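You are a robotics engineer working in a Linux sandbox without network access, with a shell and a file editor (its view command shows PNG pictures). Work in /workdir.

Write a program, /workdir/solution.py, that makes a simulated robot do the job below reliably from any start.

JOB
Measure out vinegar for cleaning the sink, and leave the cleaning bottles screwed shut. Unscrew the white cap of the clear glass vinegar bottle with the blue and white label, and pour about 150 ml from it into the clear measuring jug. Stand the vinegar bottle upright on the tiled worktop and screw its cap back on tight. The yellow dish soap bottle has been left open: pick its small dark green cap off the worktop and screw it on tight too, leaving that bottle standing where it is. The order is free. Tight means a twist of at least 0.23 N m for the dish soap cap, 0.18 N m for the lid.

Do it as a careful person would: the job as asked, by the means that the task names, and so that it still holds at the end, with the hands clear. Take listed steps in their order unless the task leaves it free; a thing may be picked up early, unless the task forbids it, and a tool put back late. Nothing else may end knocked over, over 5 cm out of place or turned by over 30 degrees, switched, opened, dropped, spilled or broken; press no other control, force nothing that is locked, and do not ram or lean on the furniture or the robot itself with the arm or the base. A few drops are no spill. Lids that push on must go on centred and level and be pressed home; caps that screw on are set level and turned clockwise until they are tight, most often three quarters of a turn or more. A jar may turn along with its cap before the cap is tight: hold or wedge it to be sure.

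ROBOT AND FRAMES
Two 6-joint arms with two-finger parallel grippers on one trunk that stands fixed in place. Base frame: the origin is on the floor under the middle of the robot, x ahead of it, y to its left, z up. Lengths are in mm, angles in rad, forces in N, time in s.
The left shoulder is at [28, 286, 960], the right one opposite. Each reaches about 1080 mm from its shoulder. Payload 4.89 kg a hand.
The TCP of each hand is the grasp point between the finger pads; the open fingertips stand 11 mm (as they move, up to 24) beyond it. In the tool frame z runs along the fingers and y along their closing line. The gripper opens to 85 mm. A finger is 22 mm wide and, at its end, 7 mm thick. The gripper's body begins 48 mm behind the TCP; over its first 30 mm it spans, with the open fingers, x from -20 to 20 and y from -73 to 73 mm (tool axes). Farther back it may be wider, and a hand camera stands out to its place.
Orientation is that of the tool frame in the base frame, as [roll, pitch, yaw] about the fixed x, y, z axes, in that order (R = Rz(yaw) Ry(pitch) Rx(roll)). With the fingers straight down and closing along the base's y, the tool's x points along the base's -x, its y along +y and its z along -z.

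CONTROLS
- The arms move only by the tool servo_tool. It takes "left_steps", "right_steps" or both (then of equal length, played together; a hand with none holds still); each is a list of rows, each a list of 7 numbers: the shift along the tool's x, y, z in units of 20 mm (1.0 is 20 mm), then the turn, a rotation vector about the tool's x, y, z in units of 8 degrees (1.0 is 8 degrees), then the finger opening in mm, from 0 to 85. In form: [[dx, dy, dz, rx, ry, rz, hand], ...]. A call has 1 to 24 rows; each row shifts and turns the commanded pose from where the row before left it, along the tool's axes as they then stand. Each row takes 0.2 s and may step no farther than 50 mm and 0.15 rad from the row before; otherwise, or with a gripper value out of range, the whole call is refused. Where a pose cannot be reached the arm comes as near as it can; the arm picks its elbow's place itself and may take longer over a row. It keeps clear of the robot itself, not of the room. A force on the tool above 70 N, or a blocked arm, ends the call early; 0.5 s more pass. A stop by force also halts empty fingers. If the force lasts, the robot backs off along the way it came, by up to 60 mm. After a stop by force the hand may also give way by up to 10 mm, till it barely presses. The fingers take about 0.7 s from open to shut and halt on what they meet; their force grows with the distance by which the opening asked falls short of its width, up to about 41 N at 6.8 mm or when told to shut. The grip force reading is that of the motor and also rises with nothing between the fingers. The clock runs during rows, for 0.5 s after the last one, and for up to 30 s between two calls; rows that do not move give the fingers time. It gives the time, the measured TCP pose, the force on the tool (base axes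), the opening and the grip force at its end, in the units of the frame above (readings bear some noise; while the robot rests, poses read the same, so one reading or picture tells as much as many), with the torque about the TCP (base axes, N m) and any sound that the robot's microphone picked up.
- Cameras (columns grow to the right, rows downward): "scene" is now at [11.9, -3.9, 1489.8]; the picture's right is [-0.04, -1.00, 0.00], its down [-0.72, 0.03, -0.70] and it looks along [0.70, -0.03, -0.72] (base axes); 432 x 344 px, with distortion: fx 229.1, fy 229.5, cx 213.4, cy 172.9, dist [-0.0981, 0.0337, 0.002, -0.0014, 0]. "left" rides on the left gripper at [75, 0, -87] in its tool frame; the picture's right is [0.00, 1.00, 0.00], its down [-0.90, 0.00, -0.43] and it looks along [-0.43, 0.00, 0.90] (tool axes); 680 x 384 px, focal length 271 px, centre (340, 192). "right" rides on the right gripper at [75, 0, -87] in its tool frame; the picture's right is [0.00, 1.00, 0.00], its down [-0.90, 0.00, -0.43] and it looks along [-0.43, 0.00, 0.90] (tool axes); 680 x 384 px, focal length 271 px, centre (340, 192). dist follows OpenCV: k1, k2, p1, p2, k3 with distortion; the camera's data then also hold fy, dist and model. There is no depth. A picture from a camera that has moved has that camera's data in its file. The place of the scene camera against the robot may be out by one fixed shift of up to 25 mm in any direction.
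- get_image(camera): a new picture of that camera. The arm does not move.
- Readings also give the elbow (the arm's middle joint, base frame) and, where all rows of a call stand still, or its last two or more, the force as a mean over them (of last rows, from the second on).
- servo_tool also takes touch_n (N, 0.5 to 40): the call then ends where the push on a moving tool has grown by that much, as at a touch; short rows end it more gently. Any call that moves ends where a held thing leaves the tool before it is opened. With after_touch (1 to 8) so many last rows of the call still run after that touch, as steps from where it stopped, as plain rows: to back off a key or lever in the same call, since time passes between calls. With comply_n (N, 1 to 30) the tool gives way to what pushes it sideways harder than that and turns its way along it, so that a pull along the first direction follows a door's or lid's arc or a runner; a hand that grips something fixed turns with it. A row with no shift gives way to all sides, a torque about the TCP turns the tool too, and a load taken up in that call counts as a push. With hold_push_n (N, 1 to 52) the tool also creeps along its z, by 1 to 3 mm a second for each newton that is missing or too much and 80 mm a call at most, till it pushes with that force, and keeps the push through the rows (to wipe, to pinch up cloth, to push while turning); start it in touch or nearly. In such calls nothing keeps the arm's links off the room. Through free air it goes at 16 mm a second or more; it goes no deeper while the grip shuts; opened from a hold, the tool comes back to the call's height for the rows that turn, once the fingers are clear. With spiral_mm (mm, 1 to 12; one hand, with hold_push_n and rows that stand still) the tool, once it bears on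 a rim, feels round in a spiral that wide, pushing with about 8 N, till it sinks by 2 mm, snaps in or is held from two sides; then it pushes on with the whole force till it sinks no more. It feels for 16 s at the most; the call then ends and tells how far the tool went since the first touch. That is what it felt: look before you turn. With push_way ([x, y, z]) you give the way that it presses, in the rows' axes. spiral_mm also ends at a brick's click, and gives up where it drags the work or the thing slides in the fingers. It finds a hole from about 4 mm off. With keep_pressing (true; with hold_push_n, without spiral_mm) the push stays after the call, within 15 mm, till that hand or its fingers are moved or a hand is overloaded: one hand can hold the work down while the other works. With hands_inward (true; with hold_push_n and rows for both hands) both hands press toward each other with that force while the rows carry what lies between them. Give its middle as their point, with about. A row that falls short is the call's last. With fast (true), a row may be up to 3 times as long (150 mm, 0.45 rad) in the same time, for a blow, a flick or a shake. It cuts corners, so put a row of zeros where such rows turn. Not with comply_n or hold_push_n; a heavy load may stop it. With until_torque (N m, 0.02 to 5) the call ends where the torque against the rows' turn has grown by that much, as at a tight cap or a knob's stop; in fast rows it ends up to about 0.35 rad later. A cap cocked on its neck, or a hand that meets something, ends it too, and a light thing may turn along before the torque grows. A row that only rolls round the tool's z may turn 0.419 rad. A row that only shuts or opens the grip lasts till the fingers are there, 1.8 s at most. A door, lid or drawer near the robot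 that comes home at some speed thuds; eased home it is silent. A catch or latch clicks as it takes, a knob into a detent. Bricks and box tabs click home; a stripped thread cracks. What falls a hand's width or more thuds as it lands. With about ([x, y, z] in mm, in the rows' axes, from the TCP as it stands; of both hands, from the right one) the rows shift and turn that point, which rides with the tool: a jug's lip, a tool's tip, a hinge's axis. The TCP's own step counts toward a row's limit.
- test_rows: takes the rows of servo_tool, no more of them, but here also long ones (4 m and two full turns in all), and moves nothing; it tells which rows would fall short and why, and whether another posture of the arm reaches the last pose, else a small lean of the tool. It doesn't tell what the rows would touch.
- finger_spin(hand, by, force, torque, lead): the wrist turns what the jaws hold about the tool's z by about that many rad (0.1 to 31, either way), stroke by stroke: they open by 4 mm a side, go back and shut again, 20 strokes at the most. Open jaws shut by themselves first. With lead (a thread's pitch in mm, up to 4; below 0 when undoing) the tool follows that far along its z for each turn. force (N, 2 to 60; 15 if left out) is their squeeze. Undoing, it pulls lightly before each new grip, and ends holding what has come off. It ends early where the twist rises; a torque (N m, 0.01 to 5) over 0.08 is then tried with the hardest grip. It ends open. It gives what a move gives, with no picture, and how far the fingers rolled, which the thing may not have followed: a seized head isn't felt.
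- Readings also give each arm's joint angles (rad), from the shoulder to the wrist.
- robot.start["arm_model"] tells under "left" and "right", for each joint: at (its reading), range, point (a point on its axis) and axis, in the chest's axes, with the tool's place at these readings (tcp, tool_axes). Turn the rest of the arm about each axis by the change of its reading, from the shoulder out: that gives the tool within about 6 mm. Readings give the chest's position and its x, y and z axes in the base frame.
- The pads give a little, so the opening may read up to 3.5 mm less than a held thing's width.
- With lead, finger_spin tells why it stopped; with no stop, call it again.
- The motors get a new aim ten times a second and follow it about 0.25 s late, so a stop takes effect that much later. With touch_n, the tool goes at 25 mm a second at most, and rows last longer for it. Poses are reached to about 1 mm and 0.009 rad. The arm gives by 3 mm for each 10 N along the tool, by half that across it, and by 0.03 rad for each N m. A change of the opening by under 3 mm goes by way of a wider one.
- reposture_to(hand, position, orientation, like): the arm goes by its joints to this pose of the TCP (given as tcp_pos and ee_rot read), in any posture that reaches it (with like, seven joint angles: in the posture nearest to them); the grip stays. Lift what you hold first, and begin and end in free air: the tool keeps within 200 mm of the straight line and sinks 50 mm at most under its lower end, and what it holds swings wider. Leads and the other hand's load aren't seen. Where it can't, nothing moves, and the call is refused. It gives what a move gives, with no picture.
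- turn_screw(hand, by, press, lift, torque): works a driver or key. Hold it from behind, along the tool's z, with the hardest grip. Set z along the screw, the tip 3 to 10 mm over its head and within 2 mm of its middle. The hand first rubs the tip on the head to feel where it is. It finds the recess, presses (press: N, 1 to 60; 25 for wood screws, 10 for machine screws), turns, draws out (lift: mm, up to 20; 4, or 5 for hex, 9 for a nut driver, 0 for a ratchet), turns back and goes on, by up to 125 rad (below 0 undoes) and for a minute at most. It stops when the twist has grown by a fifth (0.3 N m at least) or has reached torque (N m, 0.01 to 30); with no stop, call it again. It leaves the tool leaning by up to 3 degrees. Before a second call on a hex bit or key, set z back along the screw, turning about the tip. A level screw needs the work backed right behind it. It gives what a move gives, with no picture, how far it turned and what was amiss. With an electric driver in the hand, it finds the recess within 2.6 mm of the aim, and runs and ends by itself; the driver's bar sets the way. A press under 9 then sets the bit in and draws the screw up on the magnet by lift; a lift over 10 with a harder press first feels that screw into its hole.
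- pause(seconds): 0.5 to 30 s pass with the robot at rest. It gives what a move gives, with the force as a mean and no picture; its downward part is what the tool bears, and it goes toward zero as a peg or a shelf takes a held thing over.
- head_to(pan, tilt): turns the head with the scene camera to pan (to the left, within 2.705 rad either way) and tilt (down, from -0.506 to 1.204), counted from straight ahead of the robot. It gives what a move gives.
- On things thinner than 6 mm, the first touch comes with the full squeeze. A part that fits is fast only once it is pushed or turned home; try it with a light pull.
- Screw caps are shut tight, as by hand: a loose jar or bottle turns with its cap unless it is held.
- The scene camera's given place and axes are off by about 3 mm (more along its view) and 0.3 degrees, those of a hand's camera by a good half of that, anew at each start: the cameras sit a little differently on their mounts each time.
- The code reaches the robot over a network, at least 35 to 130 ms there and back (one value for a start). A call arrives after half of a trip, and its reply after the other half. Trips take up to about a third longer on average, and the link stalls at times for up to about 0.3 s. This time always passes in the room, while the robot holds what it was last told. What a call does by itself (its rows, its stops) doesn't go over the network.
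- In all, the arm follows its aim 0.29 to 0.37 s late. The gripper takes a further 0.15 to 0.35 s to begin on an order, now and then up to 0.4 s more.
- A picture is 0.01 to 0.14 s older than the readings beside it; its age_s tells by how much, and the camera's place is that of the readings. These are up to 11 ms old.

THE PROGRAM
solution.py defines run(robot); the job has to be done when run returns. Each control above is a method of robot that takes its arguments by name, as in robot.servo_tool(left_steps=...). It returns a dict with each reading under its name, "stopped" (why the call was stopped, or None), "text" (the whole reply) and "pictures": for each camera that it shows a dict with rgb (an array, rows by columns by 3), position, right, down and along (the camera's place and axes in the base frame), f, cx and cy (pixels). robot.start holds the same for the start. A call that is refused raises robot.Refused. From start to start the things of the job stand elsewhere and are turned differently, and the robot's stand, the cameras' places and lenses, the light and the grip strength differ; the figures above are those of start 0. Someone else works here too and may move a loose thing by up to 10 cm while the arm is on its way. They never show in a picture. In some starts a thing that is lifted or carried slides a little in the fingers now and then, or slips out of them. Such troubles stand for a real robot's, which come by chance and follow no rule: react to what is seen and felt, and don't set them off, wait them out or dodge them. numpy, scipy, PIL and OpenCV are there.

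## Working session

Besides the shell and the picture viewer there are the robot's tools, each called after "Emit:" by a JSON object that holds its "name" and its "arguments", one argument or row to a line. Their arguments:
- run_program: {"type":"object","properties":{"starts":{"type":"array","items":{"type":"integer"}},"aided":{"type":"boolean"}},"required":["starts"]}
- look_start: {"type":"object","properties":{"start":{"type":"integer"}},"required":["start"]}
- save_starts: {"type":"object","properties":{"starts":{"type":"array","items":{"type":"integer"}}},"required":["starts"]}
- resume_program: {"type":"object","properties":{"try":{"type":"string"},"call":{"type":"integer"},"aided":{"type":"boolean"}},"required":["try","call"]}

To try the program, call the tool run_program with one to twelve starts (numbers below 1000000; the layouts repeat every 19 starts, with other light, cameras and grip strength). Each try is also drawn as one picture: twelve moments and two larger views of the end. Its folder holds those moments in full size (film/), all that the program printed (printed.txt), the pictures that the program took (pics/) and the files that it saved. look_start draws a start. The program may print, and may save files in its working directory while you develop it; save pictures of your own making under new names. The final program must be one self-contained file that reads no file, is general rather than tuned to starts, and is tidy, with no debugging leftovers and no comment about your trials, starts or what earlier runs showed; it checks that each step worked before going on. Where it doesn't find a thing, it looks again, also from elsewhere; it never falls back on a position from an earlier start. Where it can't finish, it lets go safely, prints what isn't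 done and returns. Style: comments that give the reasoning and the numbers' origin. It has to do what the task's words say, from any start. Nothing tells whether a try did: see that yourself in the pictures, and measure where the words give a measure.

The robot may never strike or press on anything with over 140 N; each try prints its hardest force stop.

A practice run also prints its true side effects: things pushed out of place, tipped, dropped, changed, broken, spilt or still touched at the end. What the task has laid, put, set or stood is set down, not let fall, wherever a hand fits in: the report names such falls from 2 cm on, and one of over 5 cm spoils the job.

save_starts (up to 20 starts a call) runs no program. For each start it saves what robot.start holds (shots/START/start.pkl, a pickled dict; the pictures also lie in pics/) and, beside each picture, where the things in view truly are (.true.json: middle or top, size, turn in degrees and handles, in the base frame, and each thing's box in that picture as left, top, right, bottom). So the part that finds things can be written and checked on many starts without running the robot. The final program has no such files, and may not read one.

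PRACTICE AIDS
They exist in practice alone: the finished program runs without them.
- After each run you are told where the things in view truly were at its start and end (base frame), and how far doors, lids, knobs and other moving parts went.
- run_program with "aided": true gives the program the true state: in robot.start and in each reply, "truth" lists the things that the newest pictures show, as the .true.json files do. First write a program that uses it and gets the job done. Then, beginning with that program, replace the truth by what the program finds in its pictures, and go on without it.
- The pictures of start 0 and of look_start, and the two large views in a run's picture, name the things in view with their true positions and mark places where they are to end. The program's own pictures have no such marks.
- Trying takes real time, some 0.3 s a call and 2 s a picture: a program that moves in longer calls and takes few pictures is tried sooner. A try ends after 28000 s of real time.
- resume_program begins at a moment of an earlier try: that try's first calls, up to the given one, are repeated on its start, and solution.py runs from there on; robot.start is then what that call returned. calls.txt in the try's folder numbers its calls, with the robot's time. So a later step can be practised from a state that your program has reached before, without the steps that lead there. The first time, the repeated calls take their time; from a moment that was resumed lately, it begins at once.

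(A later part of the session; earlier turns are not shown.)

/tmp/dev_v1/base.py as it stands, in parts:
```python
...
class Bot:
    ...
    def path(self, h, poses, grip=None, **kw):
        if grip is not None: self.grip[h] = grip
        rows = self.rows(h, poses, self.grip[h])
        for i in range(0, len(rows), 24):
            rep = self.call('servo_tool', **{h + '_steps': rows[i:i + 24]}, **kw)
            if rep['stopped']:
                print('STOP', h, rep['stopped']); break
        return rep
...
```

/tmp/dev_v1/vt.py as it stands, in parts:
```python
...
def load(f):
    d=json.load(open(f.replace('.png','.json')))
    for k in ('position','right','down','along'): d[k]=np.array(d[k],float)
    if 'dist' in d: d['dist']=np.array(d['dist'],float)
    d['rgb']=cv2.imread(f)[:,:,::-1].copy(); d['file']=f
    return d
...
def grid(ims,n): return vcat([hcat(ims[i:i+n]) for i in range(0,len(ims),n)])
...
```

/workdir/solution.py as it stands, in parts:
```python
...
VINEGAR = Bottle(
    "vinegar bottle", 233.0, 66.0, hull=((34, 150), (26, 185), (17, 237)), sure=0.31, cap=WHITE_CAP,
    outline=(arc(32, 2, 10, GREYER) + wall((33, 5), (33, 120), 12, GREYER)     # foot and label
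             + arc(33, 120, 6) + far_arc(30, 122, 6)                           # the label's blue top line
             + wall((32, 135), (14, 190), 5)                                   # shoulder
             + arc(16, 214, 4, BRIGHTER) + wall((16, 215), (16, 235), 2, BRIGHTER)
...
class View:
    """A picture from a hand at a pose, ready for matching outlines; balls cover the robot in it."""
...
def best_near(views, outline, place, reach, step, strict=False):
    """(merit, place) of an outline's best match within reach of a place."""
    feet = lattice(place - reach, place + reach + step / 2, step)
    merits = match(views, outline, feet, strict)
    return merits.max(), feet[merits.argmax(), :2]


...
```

View /workdir/runs/046_start197/film.png

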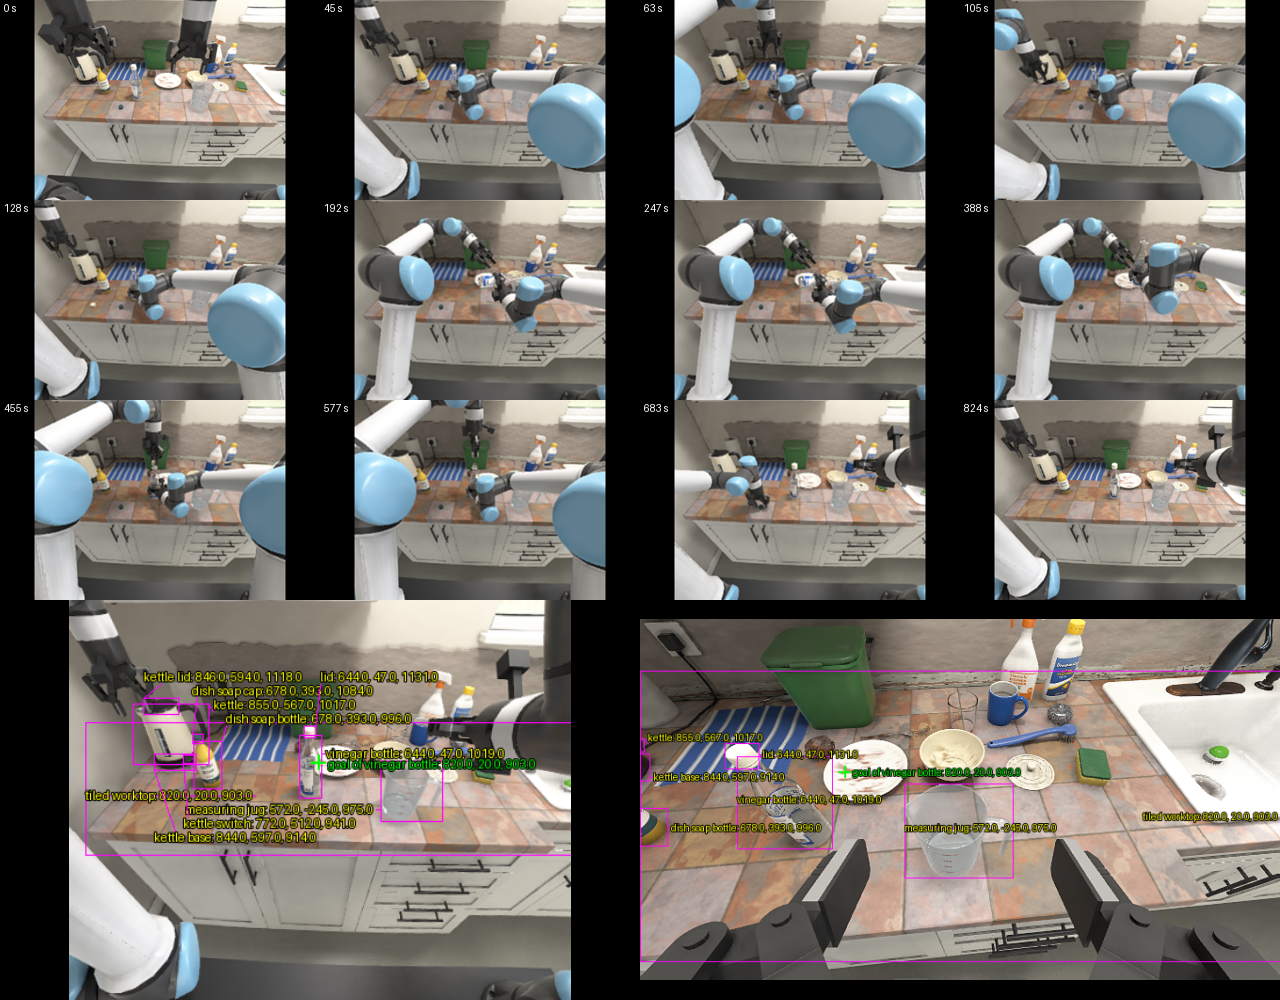

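```bash
cd /workdir && ls runs/046_start197 runs/046_start197/film && cat runs/046_start197/calls.txt | cut -c1-200 | sed -n 95,215p
```

```text
runs/046_start197:
calls.txt
film
film.png
pics
printed.txt
solution.py

runs/046_start197/film:
00_0s.png
01_45s.png
02_63s.png
03_105s.png
04_128s.png
05_192s.png
06_247s.png
07_388s.png
08_455s.png
09_577s.png
10_683s.png
11_824s.png
95 422.7 s servo_tool
96 424.2 s servo_tool
97 425.0 s servo_tool
98 426.7 s servo_tool
99 432.1 s servo_tool
100 433.0 s servo_tool
101 433.3 s get_image
102 438.8 s servo_tool
103 441.1 s servo_tool
104 441.1 s get_image
105 442.9 s servo_tool
106 444.4 s servo_tool
107 445.8 s servo_tool
108 447.3 s servo_tool
109 449.0 s servo_tool
110 451.3 s servo_tool
111 453.1 s servo_tool
112 454.9 s pause
113 457.0 s servo_tool
114 458.5 s pause
115 460.4 s servo_tool
116 462.7 s servo_tool
117 464.5 s servo_tool
118 466.1 s pause
119 468.1 s servo_tool
120 469.6 s pause
121 471.5 s servo_tool
122 488.3 s servo_tool
123 490.2 s servo_tool
124 491.8 s pause
125 493.6 s servo_tool
126 495.2 s pause
127 497.0 s servo_tool
128 500.1 s servo_tool
129 501.7 s servo_tool
130 503.0 s servo_tool
131 503.8 s servo_tool
132 506.5 s servo_tool
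133 508.8 s servo_tool
134 512.2 s servo_tool
135 512.3 s get_image
136 518.7 s servo_tool
137 520.3 s servo_tool
138 523.0 s servo_tool
139 524.2 s servo_tool
140 525.1 s servo_tool
141 526.7 s servo_tool
142 530.3 s servo_tool
143 530.5 s get_image
144 534.6 s servo_tool
145 534.7 s get_image
146 537.7 s servo_tool
147 539.0 s servo_tool
148 541.0 s servo_tool
149 541.9 s servo_tool
150 543.5 s servo_tool
151 547.1 s servo_tool
152 547.2 s get_image
153 547.7 s get_image
154 551.0 s servo_tool
155 551.0 s get_image
156 557.4 s servo_tool
157 559.5 s servo_tool
158 560.3 s servo_tool
159 561.6 s servo_tool
160 562.4 s servo_tool
161 564.5 s servo_tool
162 565.3 s servo_tool
163 570.8 s servo_tool
164 571.7 s servo_tool
165 571.7 s get_image
166 577.2 s servo_tool
167 579.5 s servo_tool
168 579.5 s get_image
169 581.3 s servo_tool
170 582.7 s servo_tool
171 584.2 s servo_tool
172 585.6 s servo_tool
173 587.4 s servo_tool
174 589.6 s servo_tool
175 591.5 s servo_tool
176 593.0 s pause
177 594.9 s servo_tool
178 596.5 s pause
179 598.3 s servo_tool
180 600.6 s servo_tool
181 602.4 s servo_tool
182 604.0 s pause
183 606.0 s servo_tool
184 607.6 s pause
185 609.5 s servo_tool
186 618.9 s servo_tool
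187 620.9 s servo_tool
188 622.4 s pause
189 624.3 s servo_tool
190 625.9 s pause
191 627.7 s servo_tool
192 632.2 s servo_tool
193 635.7 s servo_tool
194 648.8 s finger_spin
195 650.1 s servo_tool
196 650.9 s servo_tool
197 653.2 s servo_tool
198 653.2 s get_image
199 658.8 s servo_tool
200 660.3 s servo_tool
201 661.6 s servo_tool
202 662.4 s servo_tool
203 665.1 s servo_tool
204 667.3 s servo_tool
205 670.8 s servo_tool
206 670.9 s get_image
207 675.0 s servo_tool
208 675.0 s get_image
209 678.9 s servo_tool
210 679.0 s get_image
211 681.9 s servo_tool
212 683.2 s servo_tool
213 684.5 s servo_tool
214 685.7 s servo_tool
215 687.0 s servo_tool
```

```bash
cd /workdir && ls runs/046_start197/pics | head -80 && cat dev/mont.py && cat dev/vt.py | head -60 && ls dev
```

```text
000_left.json
000_left.png
000_right.json
000_right.png
000_scene.json
000_scene.png
002_left.json
002_left.png
008_right.json
008_right.png
009_left.json
009_left.png
013_right.json
013_right.png
014_left.json
014_left.png
017_right.json
017_right.png
029_left.json
029_left.png
033_left.json
033_left.png
057_left.json
057_left.png
070_left.json
070_left.png
074_left.json
074_left.png
116_left.json
116_left.png
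118_left.json
118_left.png
128_left.json
128_left.png
131_left.json
131_left.png
164_right.json
164_right.png
173_left.json
173_left.png
175_left.json
175_left.png
183_right.json
183_right.png
184_left.json
184_left.png
186_right.json
186_right.png
196_left.json
196_left.png
200_left.json
200_left.png
232_left.json
232_left.png
240_right.json
240_right.png
242_left.json
242_left.png
244_left.json
244_left.png
256_right.json
256_right.png
257_left.json
257_left.png
259_right.json
259_right.png
269_left.json
269_left.png
272_left.json
272_left.png
304_left.json
304_left.png
311_right.json
311_right.png
import sys, cv2, numpy as np
out=sys.argv[1]; cols=int(sys.argv[2]); fs=sys.argv[3:]
ims=[cv2.imread(f) for f in fs]
H=max(i.shape[0] for i in ims); W=max(i.shape[1] for i in ims)
o=[]
for f,i in zip(fs,ims):
    c=np.zeros((H,W,3),np.uint8); c[:i.shape[0],:i.shape[1]]=i
    cv2.putText(c,'/'.join(f.split('/')[-3::2]),(4,14),0,0.5,(0,255,255),1); o.append(c)
while len(o)%cols: o.append(o[0]*0)
cv2.imwrite(out,np.vstack([np.hstack(o[r:r+cols]) for r in range(0,len(o),cols)]))
import json, numpy as np, cv2, glob, math
def load(f):
    d=json.load(open(f.replace('.png','.json')))
    for k in ('position','right','down','along'): d[k]=np.array(d[k],float)
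    if 'dist' in d: d['dist']=np.array(d['dist'],float)
    d['rgb']=cv2.imread(f)[:,:,::-1].copy(); d['file']=f
    return d
def proj(c,P):
    d=np.asarray(P,float)-c['position']; z=d@c['along']; x=d@c['right']/z; y=d@c['down']/z
    if 'dist' in c:
        k1,k2,p1,p2,k3=c['dist']; r2=x*x+y*y; g=1+r2*(k1+r2*(k2+r2*k3))
        x,y=x*g+2*p1*x*y+p2*(r2+2*x*x), y*g+p1*(r2+2*y*y)+2*p2*x*y
    return np.stack([c['cx']+c['f']*x,c['cy']+c.get('fy',c['f'])*y],-1)
def rect(c,xy,w=60,h=(-20,260),s=3):
    """picture on the vertical plane through xy that faces the camera, with a 10 mm grid of ticks"""
    d=np.array([*xy,0])-c['position']; d[2]=0; d/=np.linalg.norm(d); r=np.array([d[1],-d[0],0])
    U,Z=np.meshgrid(np.arange(-w,w,1/s),np.arange(h[1],h[0],-1/s))
    P=np.array([*xy,903.])+U[...,None]*r+Z[...,None]*[0,0,1]
    uv=proj(c,P).astype(np.float32)-0.5
    im=cv2.remap(c['rgb'],uv[...,0],uv[...,1],cv2.INTER_CUBIC)[:,:,::-1].copy()
    for z in range(0,h[1],10):
        y=int((h[1]-z)*s)
        for u in range(-w,w,10): cv2.circle(im,(int((u+w)*s),y),1,(0,0,255) if u else (255,0,0),-1)
        if z%20==0: cv2.putText(im,str(z),(0,y+4),0,0.4,(0,255,0),1)
    return im
def circ(c,xy,z,r,n=60):
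    a=np.linspace(0,2*np.pi,n,endpoint=False)
    return proj(c,np.stack([xy[0]+r*np.cos(a),xy[1]+r*np.sin(a),a*0+z],-1))
def crop(c,pts,s=4,pad=25,draw=True):
    lo=np.maximum(pts.min(0).astype(int)-pad,0); hi=pts.max(0).astype(int)+pad
    im=cv2.resize(c['rgb'][lo[1]:hi[1],lo[0]:hi[0],::-1],None,fx=s,fy=s,interpolation=cv2.INTER_CUBIC)
    if draw:
        for p in pts: cv2.circle(im,tuple(np.round((p-lo)*s-0.5).astype(int)),1,(0,0,255),-1)
    return im
def hcat(ims):
    H=max(i.shape[0] for i in ims)
    return np.hstack([np.pad(i,((0,H-i.shape[0]),(0,4),(0,0))) for i in ims])
def vcat(ims):
    W=max(i.shape[1] for i in ims)
    return np.vstack([np.pad(i,((0,4),(0,W-i.shape[1]),(0,0))) for i in ims])
def grid(ims,n): return vcat([hcat(ims[i:i+n]) for i in range(0,len(ims),n)])
def looks(run):
    """the logged looks of a run, each with its picture's file"""
    L=[json.loads(l) for l in open(run+'/looks.jsonl')]
    fs=sorted([f for f in glob.glob(run+'/pics/*.png') if not f.split('/')[-1].startswith('000_')],key=lambda f:int(f.split('/')[-1].split('_')[0]))
    fs=fs[len(fs)-len(L):] if len(fs)>len(L) else fs
    for l,f in zip(L,fs):
        assert f.endswith(l['cam']+'.png'),(f,l['cam']); l['file']=f
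    return L[:len(fs)]
base.py
build.sh
capeval.py
ds.py
e1.py
e2.py
e3.py
e4.py
e5.py
ed.py
fake.py
final_v1.py
final_v2.py
final_v3.py
final_v4.py
job0.py
lay.py
log.py
margins.py
mont.py
p1.py
p2.py
p2_stub.py
p3.py
p4.py
pickeval.py
pickeval2.py
pickeval3.py
probe_seat.py
seatsum.sh
sum.sh
t1.py
t2.py
t3.py
t4.py
t5.py
t6.py
t7.py
t8.py
t9.py
tplan.py
vs.py
vt.py
x1.py
x10.py
x11.py
x12.py
x2.py
x3.py
x4.py
x5.py
x9.py
```

```bash
cd /workdir && cat > /tmp/v197.py <<'E'
import sys; sys.path.insert(0,'dev'); sys.path.insert(0,'.')
from vt import *
import solution as S
ims=[]
for n in ('128','131','196','200'):
    c=load(f'runs/046_start197/pics/{n}_left.png')
    im=cv2.resize(c['rgb'][110:330,220:460,::-1],None,fx=2.7,fy=2.7,interpolation=cv2.INTER_CUBIC)
    ims.append(im)
    A=np.array([c['right'],c['down'],c['along']]).T
    T=np.array([[0,1,0],[-0.9,0,-0.43],[-0.43,0,0.9]]).T
    T/=np.linalg.norm(T,axis=0)
    R=A@T.T; p=c['position']-R@S.CAMERA_IN_TOOL
    v=S.View(c,(p,R),np.zeros(3),np.zeros((0,4)))
    b,pl=S.best_near([v],S.VINEGAR.open_top,np.array([644.,47]),18,1,True)
    b,pl=S.best_near([v],S.VINEGAR.open_top,pl,1.5,.25,True)
    print(n,p.round(1),b,pl)
cv2.imwrite('/tmp/a.png',grid(ims,2))
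E
python3 /tmp/v197.py
```

```text
128 [ 643.    49.  1212.5] 0.4273062744140625 [645.5   46.75]
131 [ 641.8   48.1 1210.9] 0.5315491943359375 [643.  48.]
196 [ 638.5   44.4 1211. ] 0.39468011474609377 [645.75  46.5 ]
200 [ 639.1   45.4 1210.7] 0.5525234375 [643.25  48.  ]
```

View /tmp/a.png

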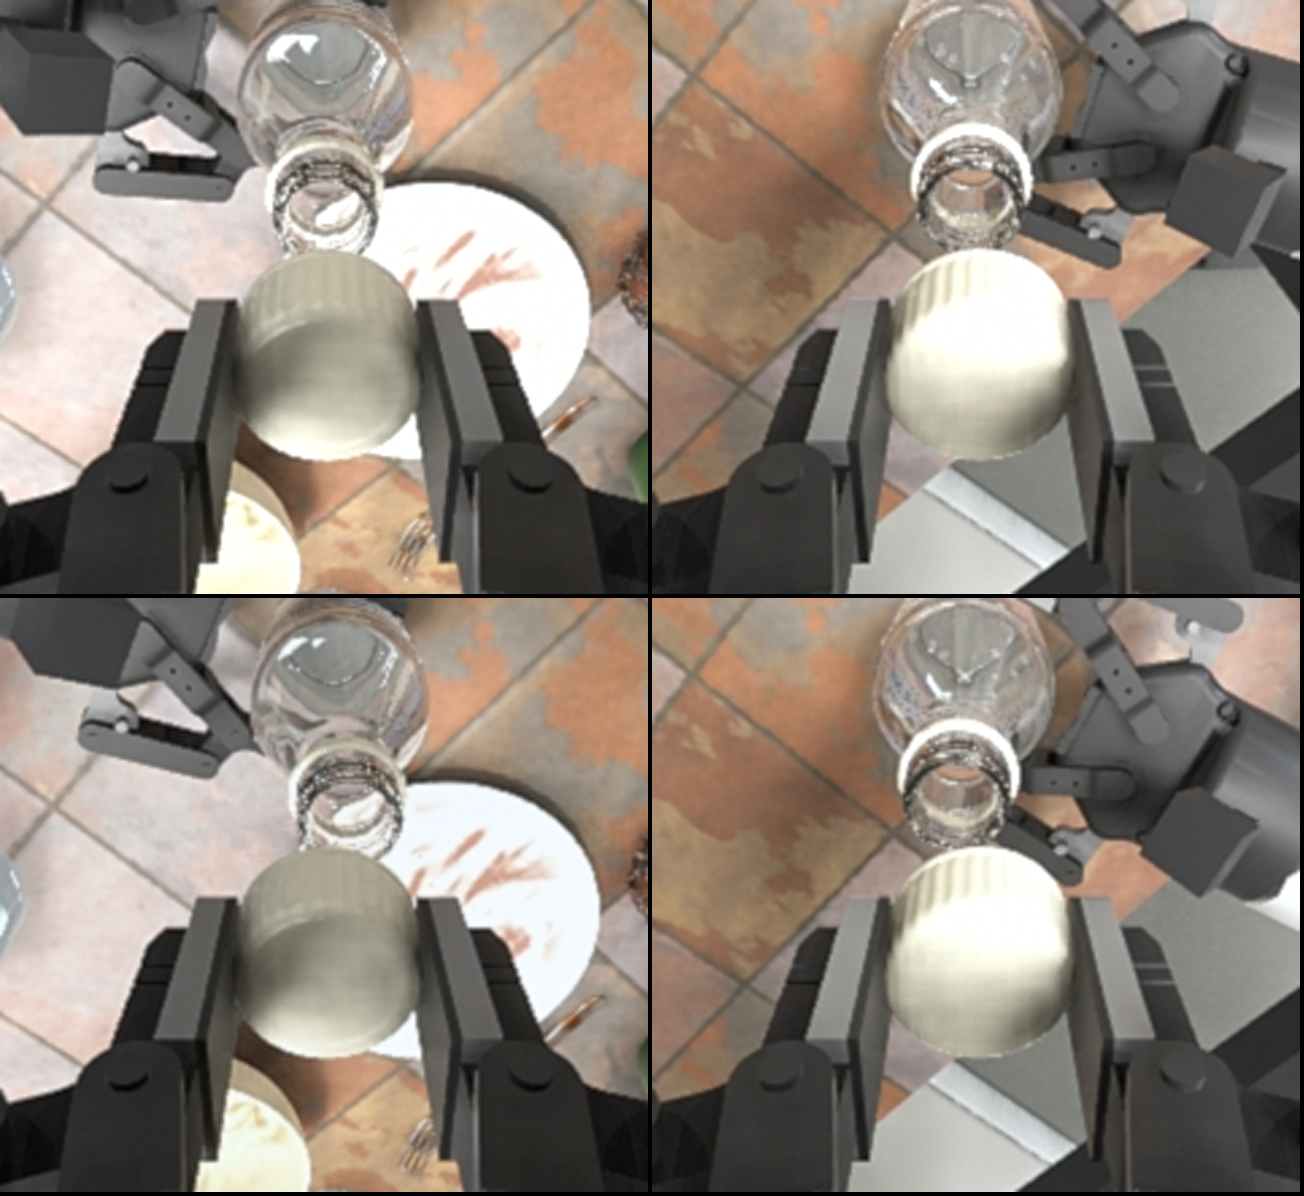

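```bash
cd /workdir && cat dev/probe_seat.py; cat dev/build.sh; cat dev/log.py; cat dev/pickeval3.py; sed -n 85,100p runs/046_start197/calls.txt
```

```text
import numpy as np
from scipy.spatial.transform import Rotation
def show(robot):
    r=robot.get_image(camera='left')
    r2=robot.pause(seconds=1)
    p=np.array(r2['left_tcp_pos']); R=Rotation.from_euler('xyz',r2['left_ee_rot']).as_matrix()
    T={t['name']:t for t in r['truth']}; l,b=T['lid'],T['vinegar bottle']
    print(p, r2['left_ee_rot'], r2['left_mean force'],r2['left_moment'],'lid',l['centre'],l['tilt'],l['yaw'],(R.T@(np.array(l['centre'])-p)).round(1),'bot',b['centre'],b['tilt'],b['yaw'],b['foot_top_z'])
    return r2
def run(robot):
    r=show(robot); print(r['right_tcp_pos'],r['right_ee_rot'],r['right_mean force'],r['right_moment'],r['left_gripper_force'])
    for k in range(5):
        r=robot.servo_tool(left_steps=[[0,0,0,0,0,1.0,0]]*7,hold_push_n=4,until_torque=0.15); print(r['stopped']); show(robot)
        if r['stopped']: break
#!/bin/sh
# build.sh [extra files]: solution.py = the four parts (+ dev extras such as log.py)
cd /workdir/dev && cat p1.py p2.py p3.py p4.py "$@" > ../solution.py && python3 -c "import ast;ast.parse(open('/workdir/solution.py').read())" && wc -l ../solution.py


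# ======== development logging (not part of the final program)
import json, time, traceback
TN = {VINEGAR: 'vinegar bottle', SOAP: 'dish soap bottle', JUG: 'measuring jug', GREEN_CAP: 'dish soap cap', WHITE_CAP: 'lid'}
HOOKS = []
def run(robot):
    job = Job(robot); h = job.hands; truth = {}; S = dict(n=0, tag='start'); log = open('looks.jsonl', 'w')
    def tp(th):
        t = truth.get(TN[th])
        if not t: return None
        p = np.array(t['centre'][:2], float)
        return p - 15 * heading(math.radians(t['yaw']))[:2] if th is JUG else p
    def note(rep):
        for t in rep.get('truth') or []:
            old = truth.get(t['name'])
            if old and 'foot_top_z' in t and old['foot_top_z'][0] < 908 and t['foot_top_z'][0] < 908 and apart(old['centre'], t['centre']) > 8:
                print('MOVED', S['n'], t['name'], old['centre'], t['centre'])
            truth[t['name']] = t
    note(robot.start); call = h.call
    def logged(control, **kw):
        rep = call(control, **kw); S['n'] += 1; note(rep)
        extra = [l for l in rep['text'].split('\n') if not l.startswith(('left_', 'right_', 'left joints', 'right joints', 'chest', 'head', 'time_s', 'taken'))]
        if extra: print('   >>', S['n'], h.reading['time_s'], control, [e[:100] for e in extra])
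        if control == 'get_image':
            log.write(json.dumps(dict(tag=S['tag'], cam=kw['camera'], n=S['n'], truth=truth, pose={k: [x.tolist() for x in h.pose(k)] for k in OTHER}, width={k: h.width(k) for k in OTHER},
                places={t.name: list(map(float, p)) for t, p in job.room.places.items()})) + '\n'); log.flush()
        return rep
    h.call = logged
    def wrap(obj, name, after=None, tag=False):
        f = getattr(obj, name)
        def g(*a, **k):
            old = S['tag']
            if tag:
                S['tag'] = name + ''.join('_' + TN[x] for x in a if isinstance(x, Thing)); print('==', S['n'], h.reading['time_s'], S['tag'])
            try: r = f(*a, **k)
            finally: S['tag'] = old
            if after: after(r, *a, **k)
            return r
        setattr(obj, name, g)
    for name in 'set_down survey search grasp unscrew pour pick_up turn_over lay_down seat_cap tighten_cap recover'.split(): wrap(job, name, tag=True)
    G = globals(); ba = G['best_among']
    def best(*a):
        S['best'] = ba(*a); return S['best']
    G['best_among'] = best
    def loc(r, th, views, anywhere=False, refine=True):
        m, p = S['best']; t = tp(th); k = job.room.places.get(th)
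        if refine or k is p: print('  ', 'loc' if refine else 'SHIFTED', S['n'], th.name, len(views), r, round(m, 2), p.round(1), '' if t is None else f'err {(p - t).round(1)}', (job.room.handle and round(math.degrees(job.room.handle)), truth.get(TN[JUG], {}).get('yaw')) if th is JUG else '')
    wrap(job.eyes, 'locate', loc)
    def fit(r, b, views):
        t = tp(b); print('   top', b.name, r[0], np.round(r[1], 1).tolist(), '' if t is None else f'err {(np.mean(r[1], 0) - t).round(1)}', [[round(float(best_near([v], o, r[1][i], 6, 1, o is b.open_top)[0]), 2) for i, v in enumerate(views)] for o in (b.open_top, b.shut_top)])
    wrap(job.eyes, 'fit_top', fit)
    def reach(r, cap, views):
        view = views[-1]
        t = truth.get(TN[cap]); S['reach'] = r; p, R = h.pose('left')
        print('   reach', r, round(match([view], cap.gripped, (p + r * R[:, 2])[None])[0], 2), t and (R.T @ (np.array(t['centre']) - p) + [0, 0, cap.height / 2]).round(1))
    wrap(job.eyes, 'cap_reach', reach)
    wrap(job, 'seat_cap', lambda r: print('   sunk', round(TOP + job.bottle.height + S['reach'] - h.pose('left')[0][2], 1), (h.pose('left')[0][:2] - job.room.places[job.bottle]).round(1)))
    wrap(h, 'force', lambda r, hand, s: hand == 'left' and print('   nudge', (h.pose('left')[1].T @ r).round(1), round(TOP + job.bottle.height + S['reach'] - h.pose('left')[0][2], 1)))
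    wrap(job, 'cap_is_over_neck', lambda r: print('   over', r, round(TOP + job.bottle.height + S['reach'] - h.pose('left')[0][2], 1), (h.pose('left')[0][:2] - job.room.places[job.bottle]).round(1)))
    wrap(job, 'weigh', lambda r, s: print('   weigh', s, round(job.tilt, 1), round(job.poured), job.full_weight, (h.pose('right')[1].T @ h.reading['right_moment']).round(2)))
    wrap(job, 'survey', lambda r: print('   worktop', job.room.front, job.room.left_end, truth.get('tiled worktop', {}).get('top')))
    wrap(h, 'spin', lambda r, *a, **k: print('   roll', h.roll('left'), h.width('left')))
    wrap(job.room, 'side_grasps', lambda r, b, without=(): without or print('   grasp', b.name, np.round(r[:1], 2)))
    wrap(job.room, 'vinegar_place', lambda r, *a: print('   place', r))
    wrap(job.room, 'cap_place', lambda r, *a: print('   capplace', r[0]))
    wrap(job.eyes, 'upside_down', lambda r, cap, v: print('   hollow', r, round(best_near([v], cap.hollow, job.room.places[cap], 1.0, 0.5, True)[0], 2), truth.get(TN[cap], {}).get('tilt')))
    wrap(job.room, 'pouring_way', lambda r, *a: print('   way', r))
    for hook in HOOKS: hook(job, S, truth)
    t0 = time.process_time()
    try: job.run()
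    except Exception: print('CRASH', traceback.format_exc()[-900:])
    print('cpu', round(time.process_time() - t0), 'calls', S['n'], 'time', h.reading['time_s'])
    print(' ' * 2500)
import sys, json, glob, os, re, numpy as np
exec(''.join(open(f'/workdir/dev/p{i}.py').read() for i in (1,2,3,4)))
from PIL import Image
NEW={WHITE_CAP:arc(16, 0, 8) + wall((16, 1), (16, 17), 2) + arc(15.3, 17.5, 8) + far_arc(14.0, 17.5, 14, LESS_RED),
     GREEN_CAP:arc(13.5, 0, 10, GREENER) + wall((13.5, 1), (13.5, 15), 2, GREENER) + far_arc(12.3, 15, 12, GREENER)}
out=[]
for d in sorted(glob.glob('runs/*/looks.jsonl')):
    d=os.path.dirname(d)
    L=[json.loads(l) for l in open(d+'/looks.jsonl')]
    pics=sorted(f for f in glob.glob(d+'/pics/*.png') if not os.path.basename(f).startswith('000'))
    txt=open(d+'/printed.txt').read()
    for i,l in enumerate(L):
        if not l['tag'].startswith('pick_up') or l['cam']!='left': continue
        p,R=map(np.array,l['pose']['left'])
        name=l['tag'][8:]; cap=WHITE_CAP if name=='lid' else GREEN_CAP
        mm=re.search(r'loc %d %s 1 True \S+ \[(.*?)\]'%(l['n'],cap.name),txt)
        if not mm: continue
        used=np.array([*map(float,mm.group(1).split())])
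        j=json.load(open(pics[i][:-4]+'.json')); j['rgb']=np.array(Image.open(pics[i]).convert('RGB'))
        v=View(j,(p,R),np.zeros(3),np.zeros((0,4)))
        m,q=best_near([v],cap.outline,used,7,.5); m2,q2=best_near([v],NEW[cap],used,7,.5)
        T=l['truth'].get(name); e=[np.nan]*2
        if T: e=[R[:2,0]@(used+x-q-T['centre'][:2]) for x in (q,q2)]
        h=[best_near([v],cap.hollow,x,r,.5,True)[0] for x,r in ((q,1),(q2,1),(q2,2))]
        out.append((cap is WHITE_CAP,p[2]<1000,T['tilt'] if T else -1,m,m2,*e,R[:2,0]@(q2-q),*h))
out=np.array(out,float); np.set_printoptions(precision=2,suppress=True,linewidth=150)
print('cols m m2 e e2 shift h_old h_new1 h_new2')
for w in (1,0):
  for close in (1,0):
    for inv in (0,1):
        o=out[(out[:,0]==w)&(out[:,1]==close)&((out[:,2]>150)==inv)][:,3:]
        if len(o): print('white' if w else 'green','close' if close else 'far','inv' if inv else 'up',len(o)); [print('    ',f.__name__,f(o,axis=0)) for f in (np.nanmin,np.nanmean,np.nanmax)]
85 406.6 s servo_tool
86 407.5 s servo_tool
87 409.3 s servo_tool
88 410.2 s servo_tool
89 413.0 s servo_tool
90 413.1 s get_image
91 417.1 s servo_tool
92 417.2 s get_image
93 420.2 s servo_tool
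94 421.5 s servo_tool
95 422.7 s servo_tool
96 424.2 s servo_tool
97 425.0 s servo_tool
98 426.7 s servo_tool
99 432.1 s servo_tool
100 433.0 s servo_tool
```

```bash
cd /workdir && cat > dev/probe_cap.py <<'E'
import numpy as np
from scipy.spatial.transform import Rotation
def show(robot):
    r=robot.get_image(camera='left')
    r2=robot.pause(seconds=1)
    p=np.array(r2['left_tcp_pos']); R=Rotation.from_euler('xyz',r2['left_ee_rot']).as_matrix()
    T={t['name']:t for t in r['truth']}; l,b=T.get('lid'),T.get('vinegar bottle')
    print(p, r2['left_ee_rot'], r2['left_mean force'],r2['left_moment'])
    if l: print('lid',l['centre'],l['tilt'],l['yaw'],(R.T@(np.array(l['centre'])-p)).round(1))
    if b: print('bot',b['centre'],b['tilt'],b['yaw'],b['foot_top_z'])
    return r2
def run(robot):
    show(robot)
E
cp dev/probe_cap.py solution.py
```

```text
(no output)
```

Emit:
{"name": "resume_program", "arguments": {
  "try": "046_start197",
  "call": 110,
  "aided": true
}}

```text
start 197: the program ran to its end; ended at 453 s after 2 calls; force stops 0; side effects: vinegar is still touched; vinegar/cap is still touched; picture: runs/047_start197/film.png
truly, at the start (base frame, mm): vinegar bottle middle [627.0, 161.0, 1019.0], turned 174.0 degrees; measuring jug middle [572.0, -245.0, 975.0], turned -105.0 degrees; tiled worktop top [820.0, 20.0, 903.0], turned -90.0 degrees; dish soap bottle middle [679.0, 393.0, 996.0], turned -63.0 degrees; lid middle [627.0, 161.0, 1130.0], turned 174.0 degrees; dish soap cap middle [530.0, 250.0, 911.0], turned -90.0 degrees
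truly, at the end (base frame, mm): vinegar bottle middle [644.0, 47.0, 1019.0], turned 175.0 degrees; measuring jug middle [572.0, -245.0, 975.0], turned -105.0 degrees; dish soap bottle middle [679.0, 393.0, 996.0], turned -63.0 degrees; lid middle [646.0, 46.0, 1145.0], turned 115.0 degrees; side plate middle [810.0, -40.0, 913.0], turned -90.0 degrees; dish soap cap middle [530.0, 250.0, 911.0], turned -90.0 degrees; worn rusty scourer middle [895.0, 90.0, 920.0], turned -50.0 degrees; cereal bowl middle [800.0, -250.0, 937.0], turned -90.0 degrees; fork middle [945.0, -100.0, 914.0], turned -88.0 degrees; food waste caddy middle [1065.0, 60.0, 997.0], turned -90.0 degrees; food waste caddy lid middle [1064.0, 60.0, 1098.0], turned to -0.0 degrees (shut 0.0, open 108.0); dish cloth middle [969.0, 309.0, 904.0], its own corners [[811.0, 465.0, 904.0], [814.0, 162.0, 905.0], [1118.0, 159.0, 904.0], [1115.0, 461.0, 906.0]], 100% lying open
truly, parts that move: kettle lid turns from 0 (shut) to 82 (open) degrees: -0 at the start, -0 to -0 on the way, -0 at the end; kettle switch turns from 0 (shut) to 14 (open) degrees: 0 at the start, 0 to 0 on the way, 0 at the end; food waste caddy lid turns from 0 (shut) to 108 (open) degrees: -0 at the start, -0 to -0 on the way, -0 at the end
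[ 644.9   47.5 1161.2] [3.138, 0.0, -0.817] [0.22, -0.37, 8.35] [0.04, 0.0, 0.02]
lid [646.0, 46.0, 1145.0] 0 115.0 [ 1.8  0.2 16.2]
bot [644.0, 47.0, 1019.0] 0 175.0 [903.0, 1136.0]
```

```bash
cd /workdir && cp dev/final_v4.py solution.py && cat > dev/seatcount.py <<'E'
import sys,glob,re
for pat in sys.argv[1:]:
  for d in sorted(glob.glob(f'runs/{pat}_*')):
    L=[l.split() for l in open(d+'/calls.txt') if l[0].isdigit()]
    s=''.join({'servo_tool':'s','pause':'p','get_image':'i','finger_spin':'F','reposture_to':'r'}[l[3]] for l in L)
    print(d,[len(m.group(0))//6 for m in re.finditer(r'(?<=s{5})(sspsps)+',s)],open(d+'/printed.txt').read().strip().replace('\n',' | ')[:200])
E
python3 dev/seatcount.py 041 046; grep -h "   reach" runs/0[34]*/printed.txt | awk '{print}' | head -80
```

```text
runs/041_start174 [1, 1] Poured 143 ml by weight. All done.
runs/041_start175 [1, 1] Poured 154 ml by weight. All done.
runs/041_start176 [3, 1] Trouble: the vinegar bottle has slipped from the hand | Poured 147 ml by weight. All done.
runs/041_start177 [2, 3] Poured 142 ml by weight. All done.
runs/041_start178 [3, 1] Poured 141 ml by weight. All done.
runs/041_start179 [3, 1] Poured 141 ml by weight. All done.
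runs/041_start180 [1, 2] Poured 148 ml by weight. All done.
runs/041_start181 [3, 1] Poured 148 ml by weight. All done.
runs/041_start182 [1, 1] Poured 153 ml by weight. All done.
runs/041_start183 [1, 3] Poured 147 ml by weight. All done.
runs/041_start184 [2, 3] Poured 156 ml by weight. All done.
runs/041_start185 [3, 2] Poured 151 ml by weight. All done.
runs/046_start186 [1, 2] Poured 150 ml by weight. All done.
runs/046_start187 [3, 1] Poured 157 ml by weight. All done.
runs/046_start188 [3, 1] Poured 148 ml by weight. All done.
runs/046_start189 [1, 3] Poured 146 ml by weight. All done.
runs/046_start190 [1, 1] Poured 149 ml by weight. All done.
runs/046_start191 [3, 3] Poured 143 ml by weight. All done.
runs/046_start192 [3, 1] Poured 149 ml by weight. All done.
runs/046_start193 [3, 1] Poured 152 ml by weight. All done.
runs/046_start194 [1, 1] Poured 155 ml by weight. All done.
runs/046_start195 [1, 1] Poured 146 ml by weight. All done.
runs/046_start196 [3, 1] Poured 145 ml by weight. All done.
runs/046_start197 [3, 3, 3] Trouble: the white cap does not go over the neck | Poured 147 ml by weight. All done.
   reach 25.0 0.43 [-0.3  0.2 24.6]
   reach 25.5 0.43 [-0.4 -0.2 25.3]
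   reach 25.0 0.44 [-0.2 -0.3 24.5]
   reach 24.5 0.56 [ 0.   0.3 24.9]
   reach 24.0 0.53 [-0.8 -0.5 25. ]
   reach 24.5 0.47 [-0.7  0.5 25.4]
   reach 25.5 0.21 [ 1.8 -0.3 25.5]
   reach 26.0 0.2 [ 2.1  0.5 25.6]
   reach 25.0 0.09 [ 1.7  0.4 25.8]
   reach 24.0 0.65 [ 1.   0.4 24.9]
   reach 24.5 0.57 [ 1.   0.1 25. ]
   reach 24.5 0.66 [ 0.9 -0.4 24.9]
   reach 26.0 0.59 [ 0.5  0.1 25.3]
   reach 25.5 0.61 [ 0.1 -0.2 24.8]
   reach 26.0 0.6 [ 0.3  0.1 25.3]
   reach 28.0 0.52 [-0.4 -0.3 24.6]
   reach 22.5 0.58 [-0.1 -0.2 18.5]
   reach 22.5 0.55 [ 0.1  0.2 18.1]
   reach 27.0 0.53 [ 0.8  0.2 21.9]
   reach 21.0 0.48 [ 0.8  0.  18. ]
   reach 21.0 0.53 [ 0.8  0.1 18.2]
   reach 26.0 0.55 [ 0.3  0.  24.6]
   reach 26.0 0.55 [ 0.2 -0.1 24.8]
   reach 26.0 0.57 [-0.7  0.  25. ]
   reach 25.0 0.5 [-0.9  0.2 25.1]
   reach 25.0 0.55 [-0.6 -0.1 24.7]
   reach 25.0 0.49 [-1.3 -0.4 25.4]
   reach 26.0 0.55 [ 1.1 -0.1 25.2]
   reach 25.5 0.53 [ 0.9 -0.1 24.2]
   reach 26.0 0.53 [ 0.6  0.  25. ]
   reach 27.0 0.73 [ 1.1  0.  25.8]
   reach 27.0 0.72 [ 0.8  0.2 25.8]
   reach 26.5 0.71 [ 1.   0.4 25.1]
   reach 24.0 0.44 [-0.3 -0.4 24.2]
   reach 24.0 0.46 [-0.1 -0.1 23.9]
   reach 24.0 0.4 [-0.2  0.2 23.5]
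   reach 24.5 0.45 [-0.3 -0.2 24.6]
   reach 26.0 0.55 [-0.5  0.1 26. ]
   reach 26.0 0.57 [-0.3  0.5 26.4]
   reach 26.0 0.53 [-0.5  0.  26.5]
   reach 26.5 0.58 [-0.2  0.2 26.2]
   reach 24.5 0.37 [ 0.9 -0.  24.9]
   reach 24.5 0.35 [ 1.1 -0.5 24.9]
   reach 24.5 0.34 [ 1.2 -0.1 24.4]
   reach 24.5 0.33 [ 1.6  0.1 24.2]
   reach 26.5 0.5 [ 1.4  0.2 26.4]
   reach 26.0 0.45 [ 1.6  0.2 26.4]
   reach 26.0 0.47 [ 1.5  0.2 26.5]
   reach 26.0 0.44 [ 1.2 -0.4 26.5]
   reach 27.0 0.64 [ 0.6  0.4 25.2]
   reach 27.0 0.61 [ 0.9  0.2 25.1]
   reach 27.0 0.66 [ 0.7  0.3 25.7]
   reach 26.5 0.58 [ 0.7 -0.5 25.2]
   reach 24.5 0.55 [-0.4  0.1 24.8]
   reach 25.0 0.58 [-1.1 -0.1 25.2]
   reach 16.0 0.59 [ 0.5 -0.1 15.2]
   reach 15.5 0.63 [ 1.   0.1 14.6]
   reach 15.5 0.62 [ 0.2 -0.3 15.2]
   reach 15.5 0.67 [ 1.  -0.6 15.5]
   reach 29.5 0.6 [-0.1 -0.4 25.6]
   reach 28.5 0.57 [-0.3  0.  25.4]
   reach 28.5 0.56 [ 0.  0. 26.]
   reach 27.0 0.43 [ 0.1 -0.1 25.2]
   reach 26.0 0.53 [ 0.3 -0.2 25. ]
   reach 26.0 0.56 [-0.1  0.3 25.1]
   reach 25.0 0.62 [-0.3 -0.  21.9]
   reach 24.0 0.66 [ 0.2 -0.5 22.1]
   reach 33.5 0.57 [ 0.2 -0.  33.9]
   reach 25.5 0.48 [-1.   0.5 25.5]
   reach 25.5 0.49 [-0.6  0.1 25.8]
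   reach 25.5 0.48 [-0.6  0.1 25.6]
   reach 26.0 0.46 [-0.5  0.2 26.2]
   reach 27.5 0.56 [ 0.8  0.4 25.6]
   reach 27.5 0.57 [ 0.7 -0.4 26.3]
   reach 28.0 0.5 [ 0.9 -0.7 25.5]
   reach 27.5 0.58 [ 0.6 -0.3 25.9]
   reach 27.5 0.48 [ 1.9  0.2 24.4]
   reach 28.0 0.45 [ 1.2  0.4 24.9]
   reach 27.5 0.42 [ 1.8  0.2 24.9]
   reach 28.0 0.47 [ 1.2  0.7 25.2]
```

```bash
cd /workdir && cmp solution.py dev/final_v4.py && echo same
```

```text
same
```

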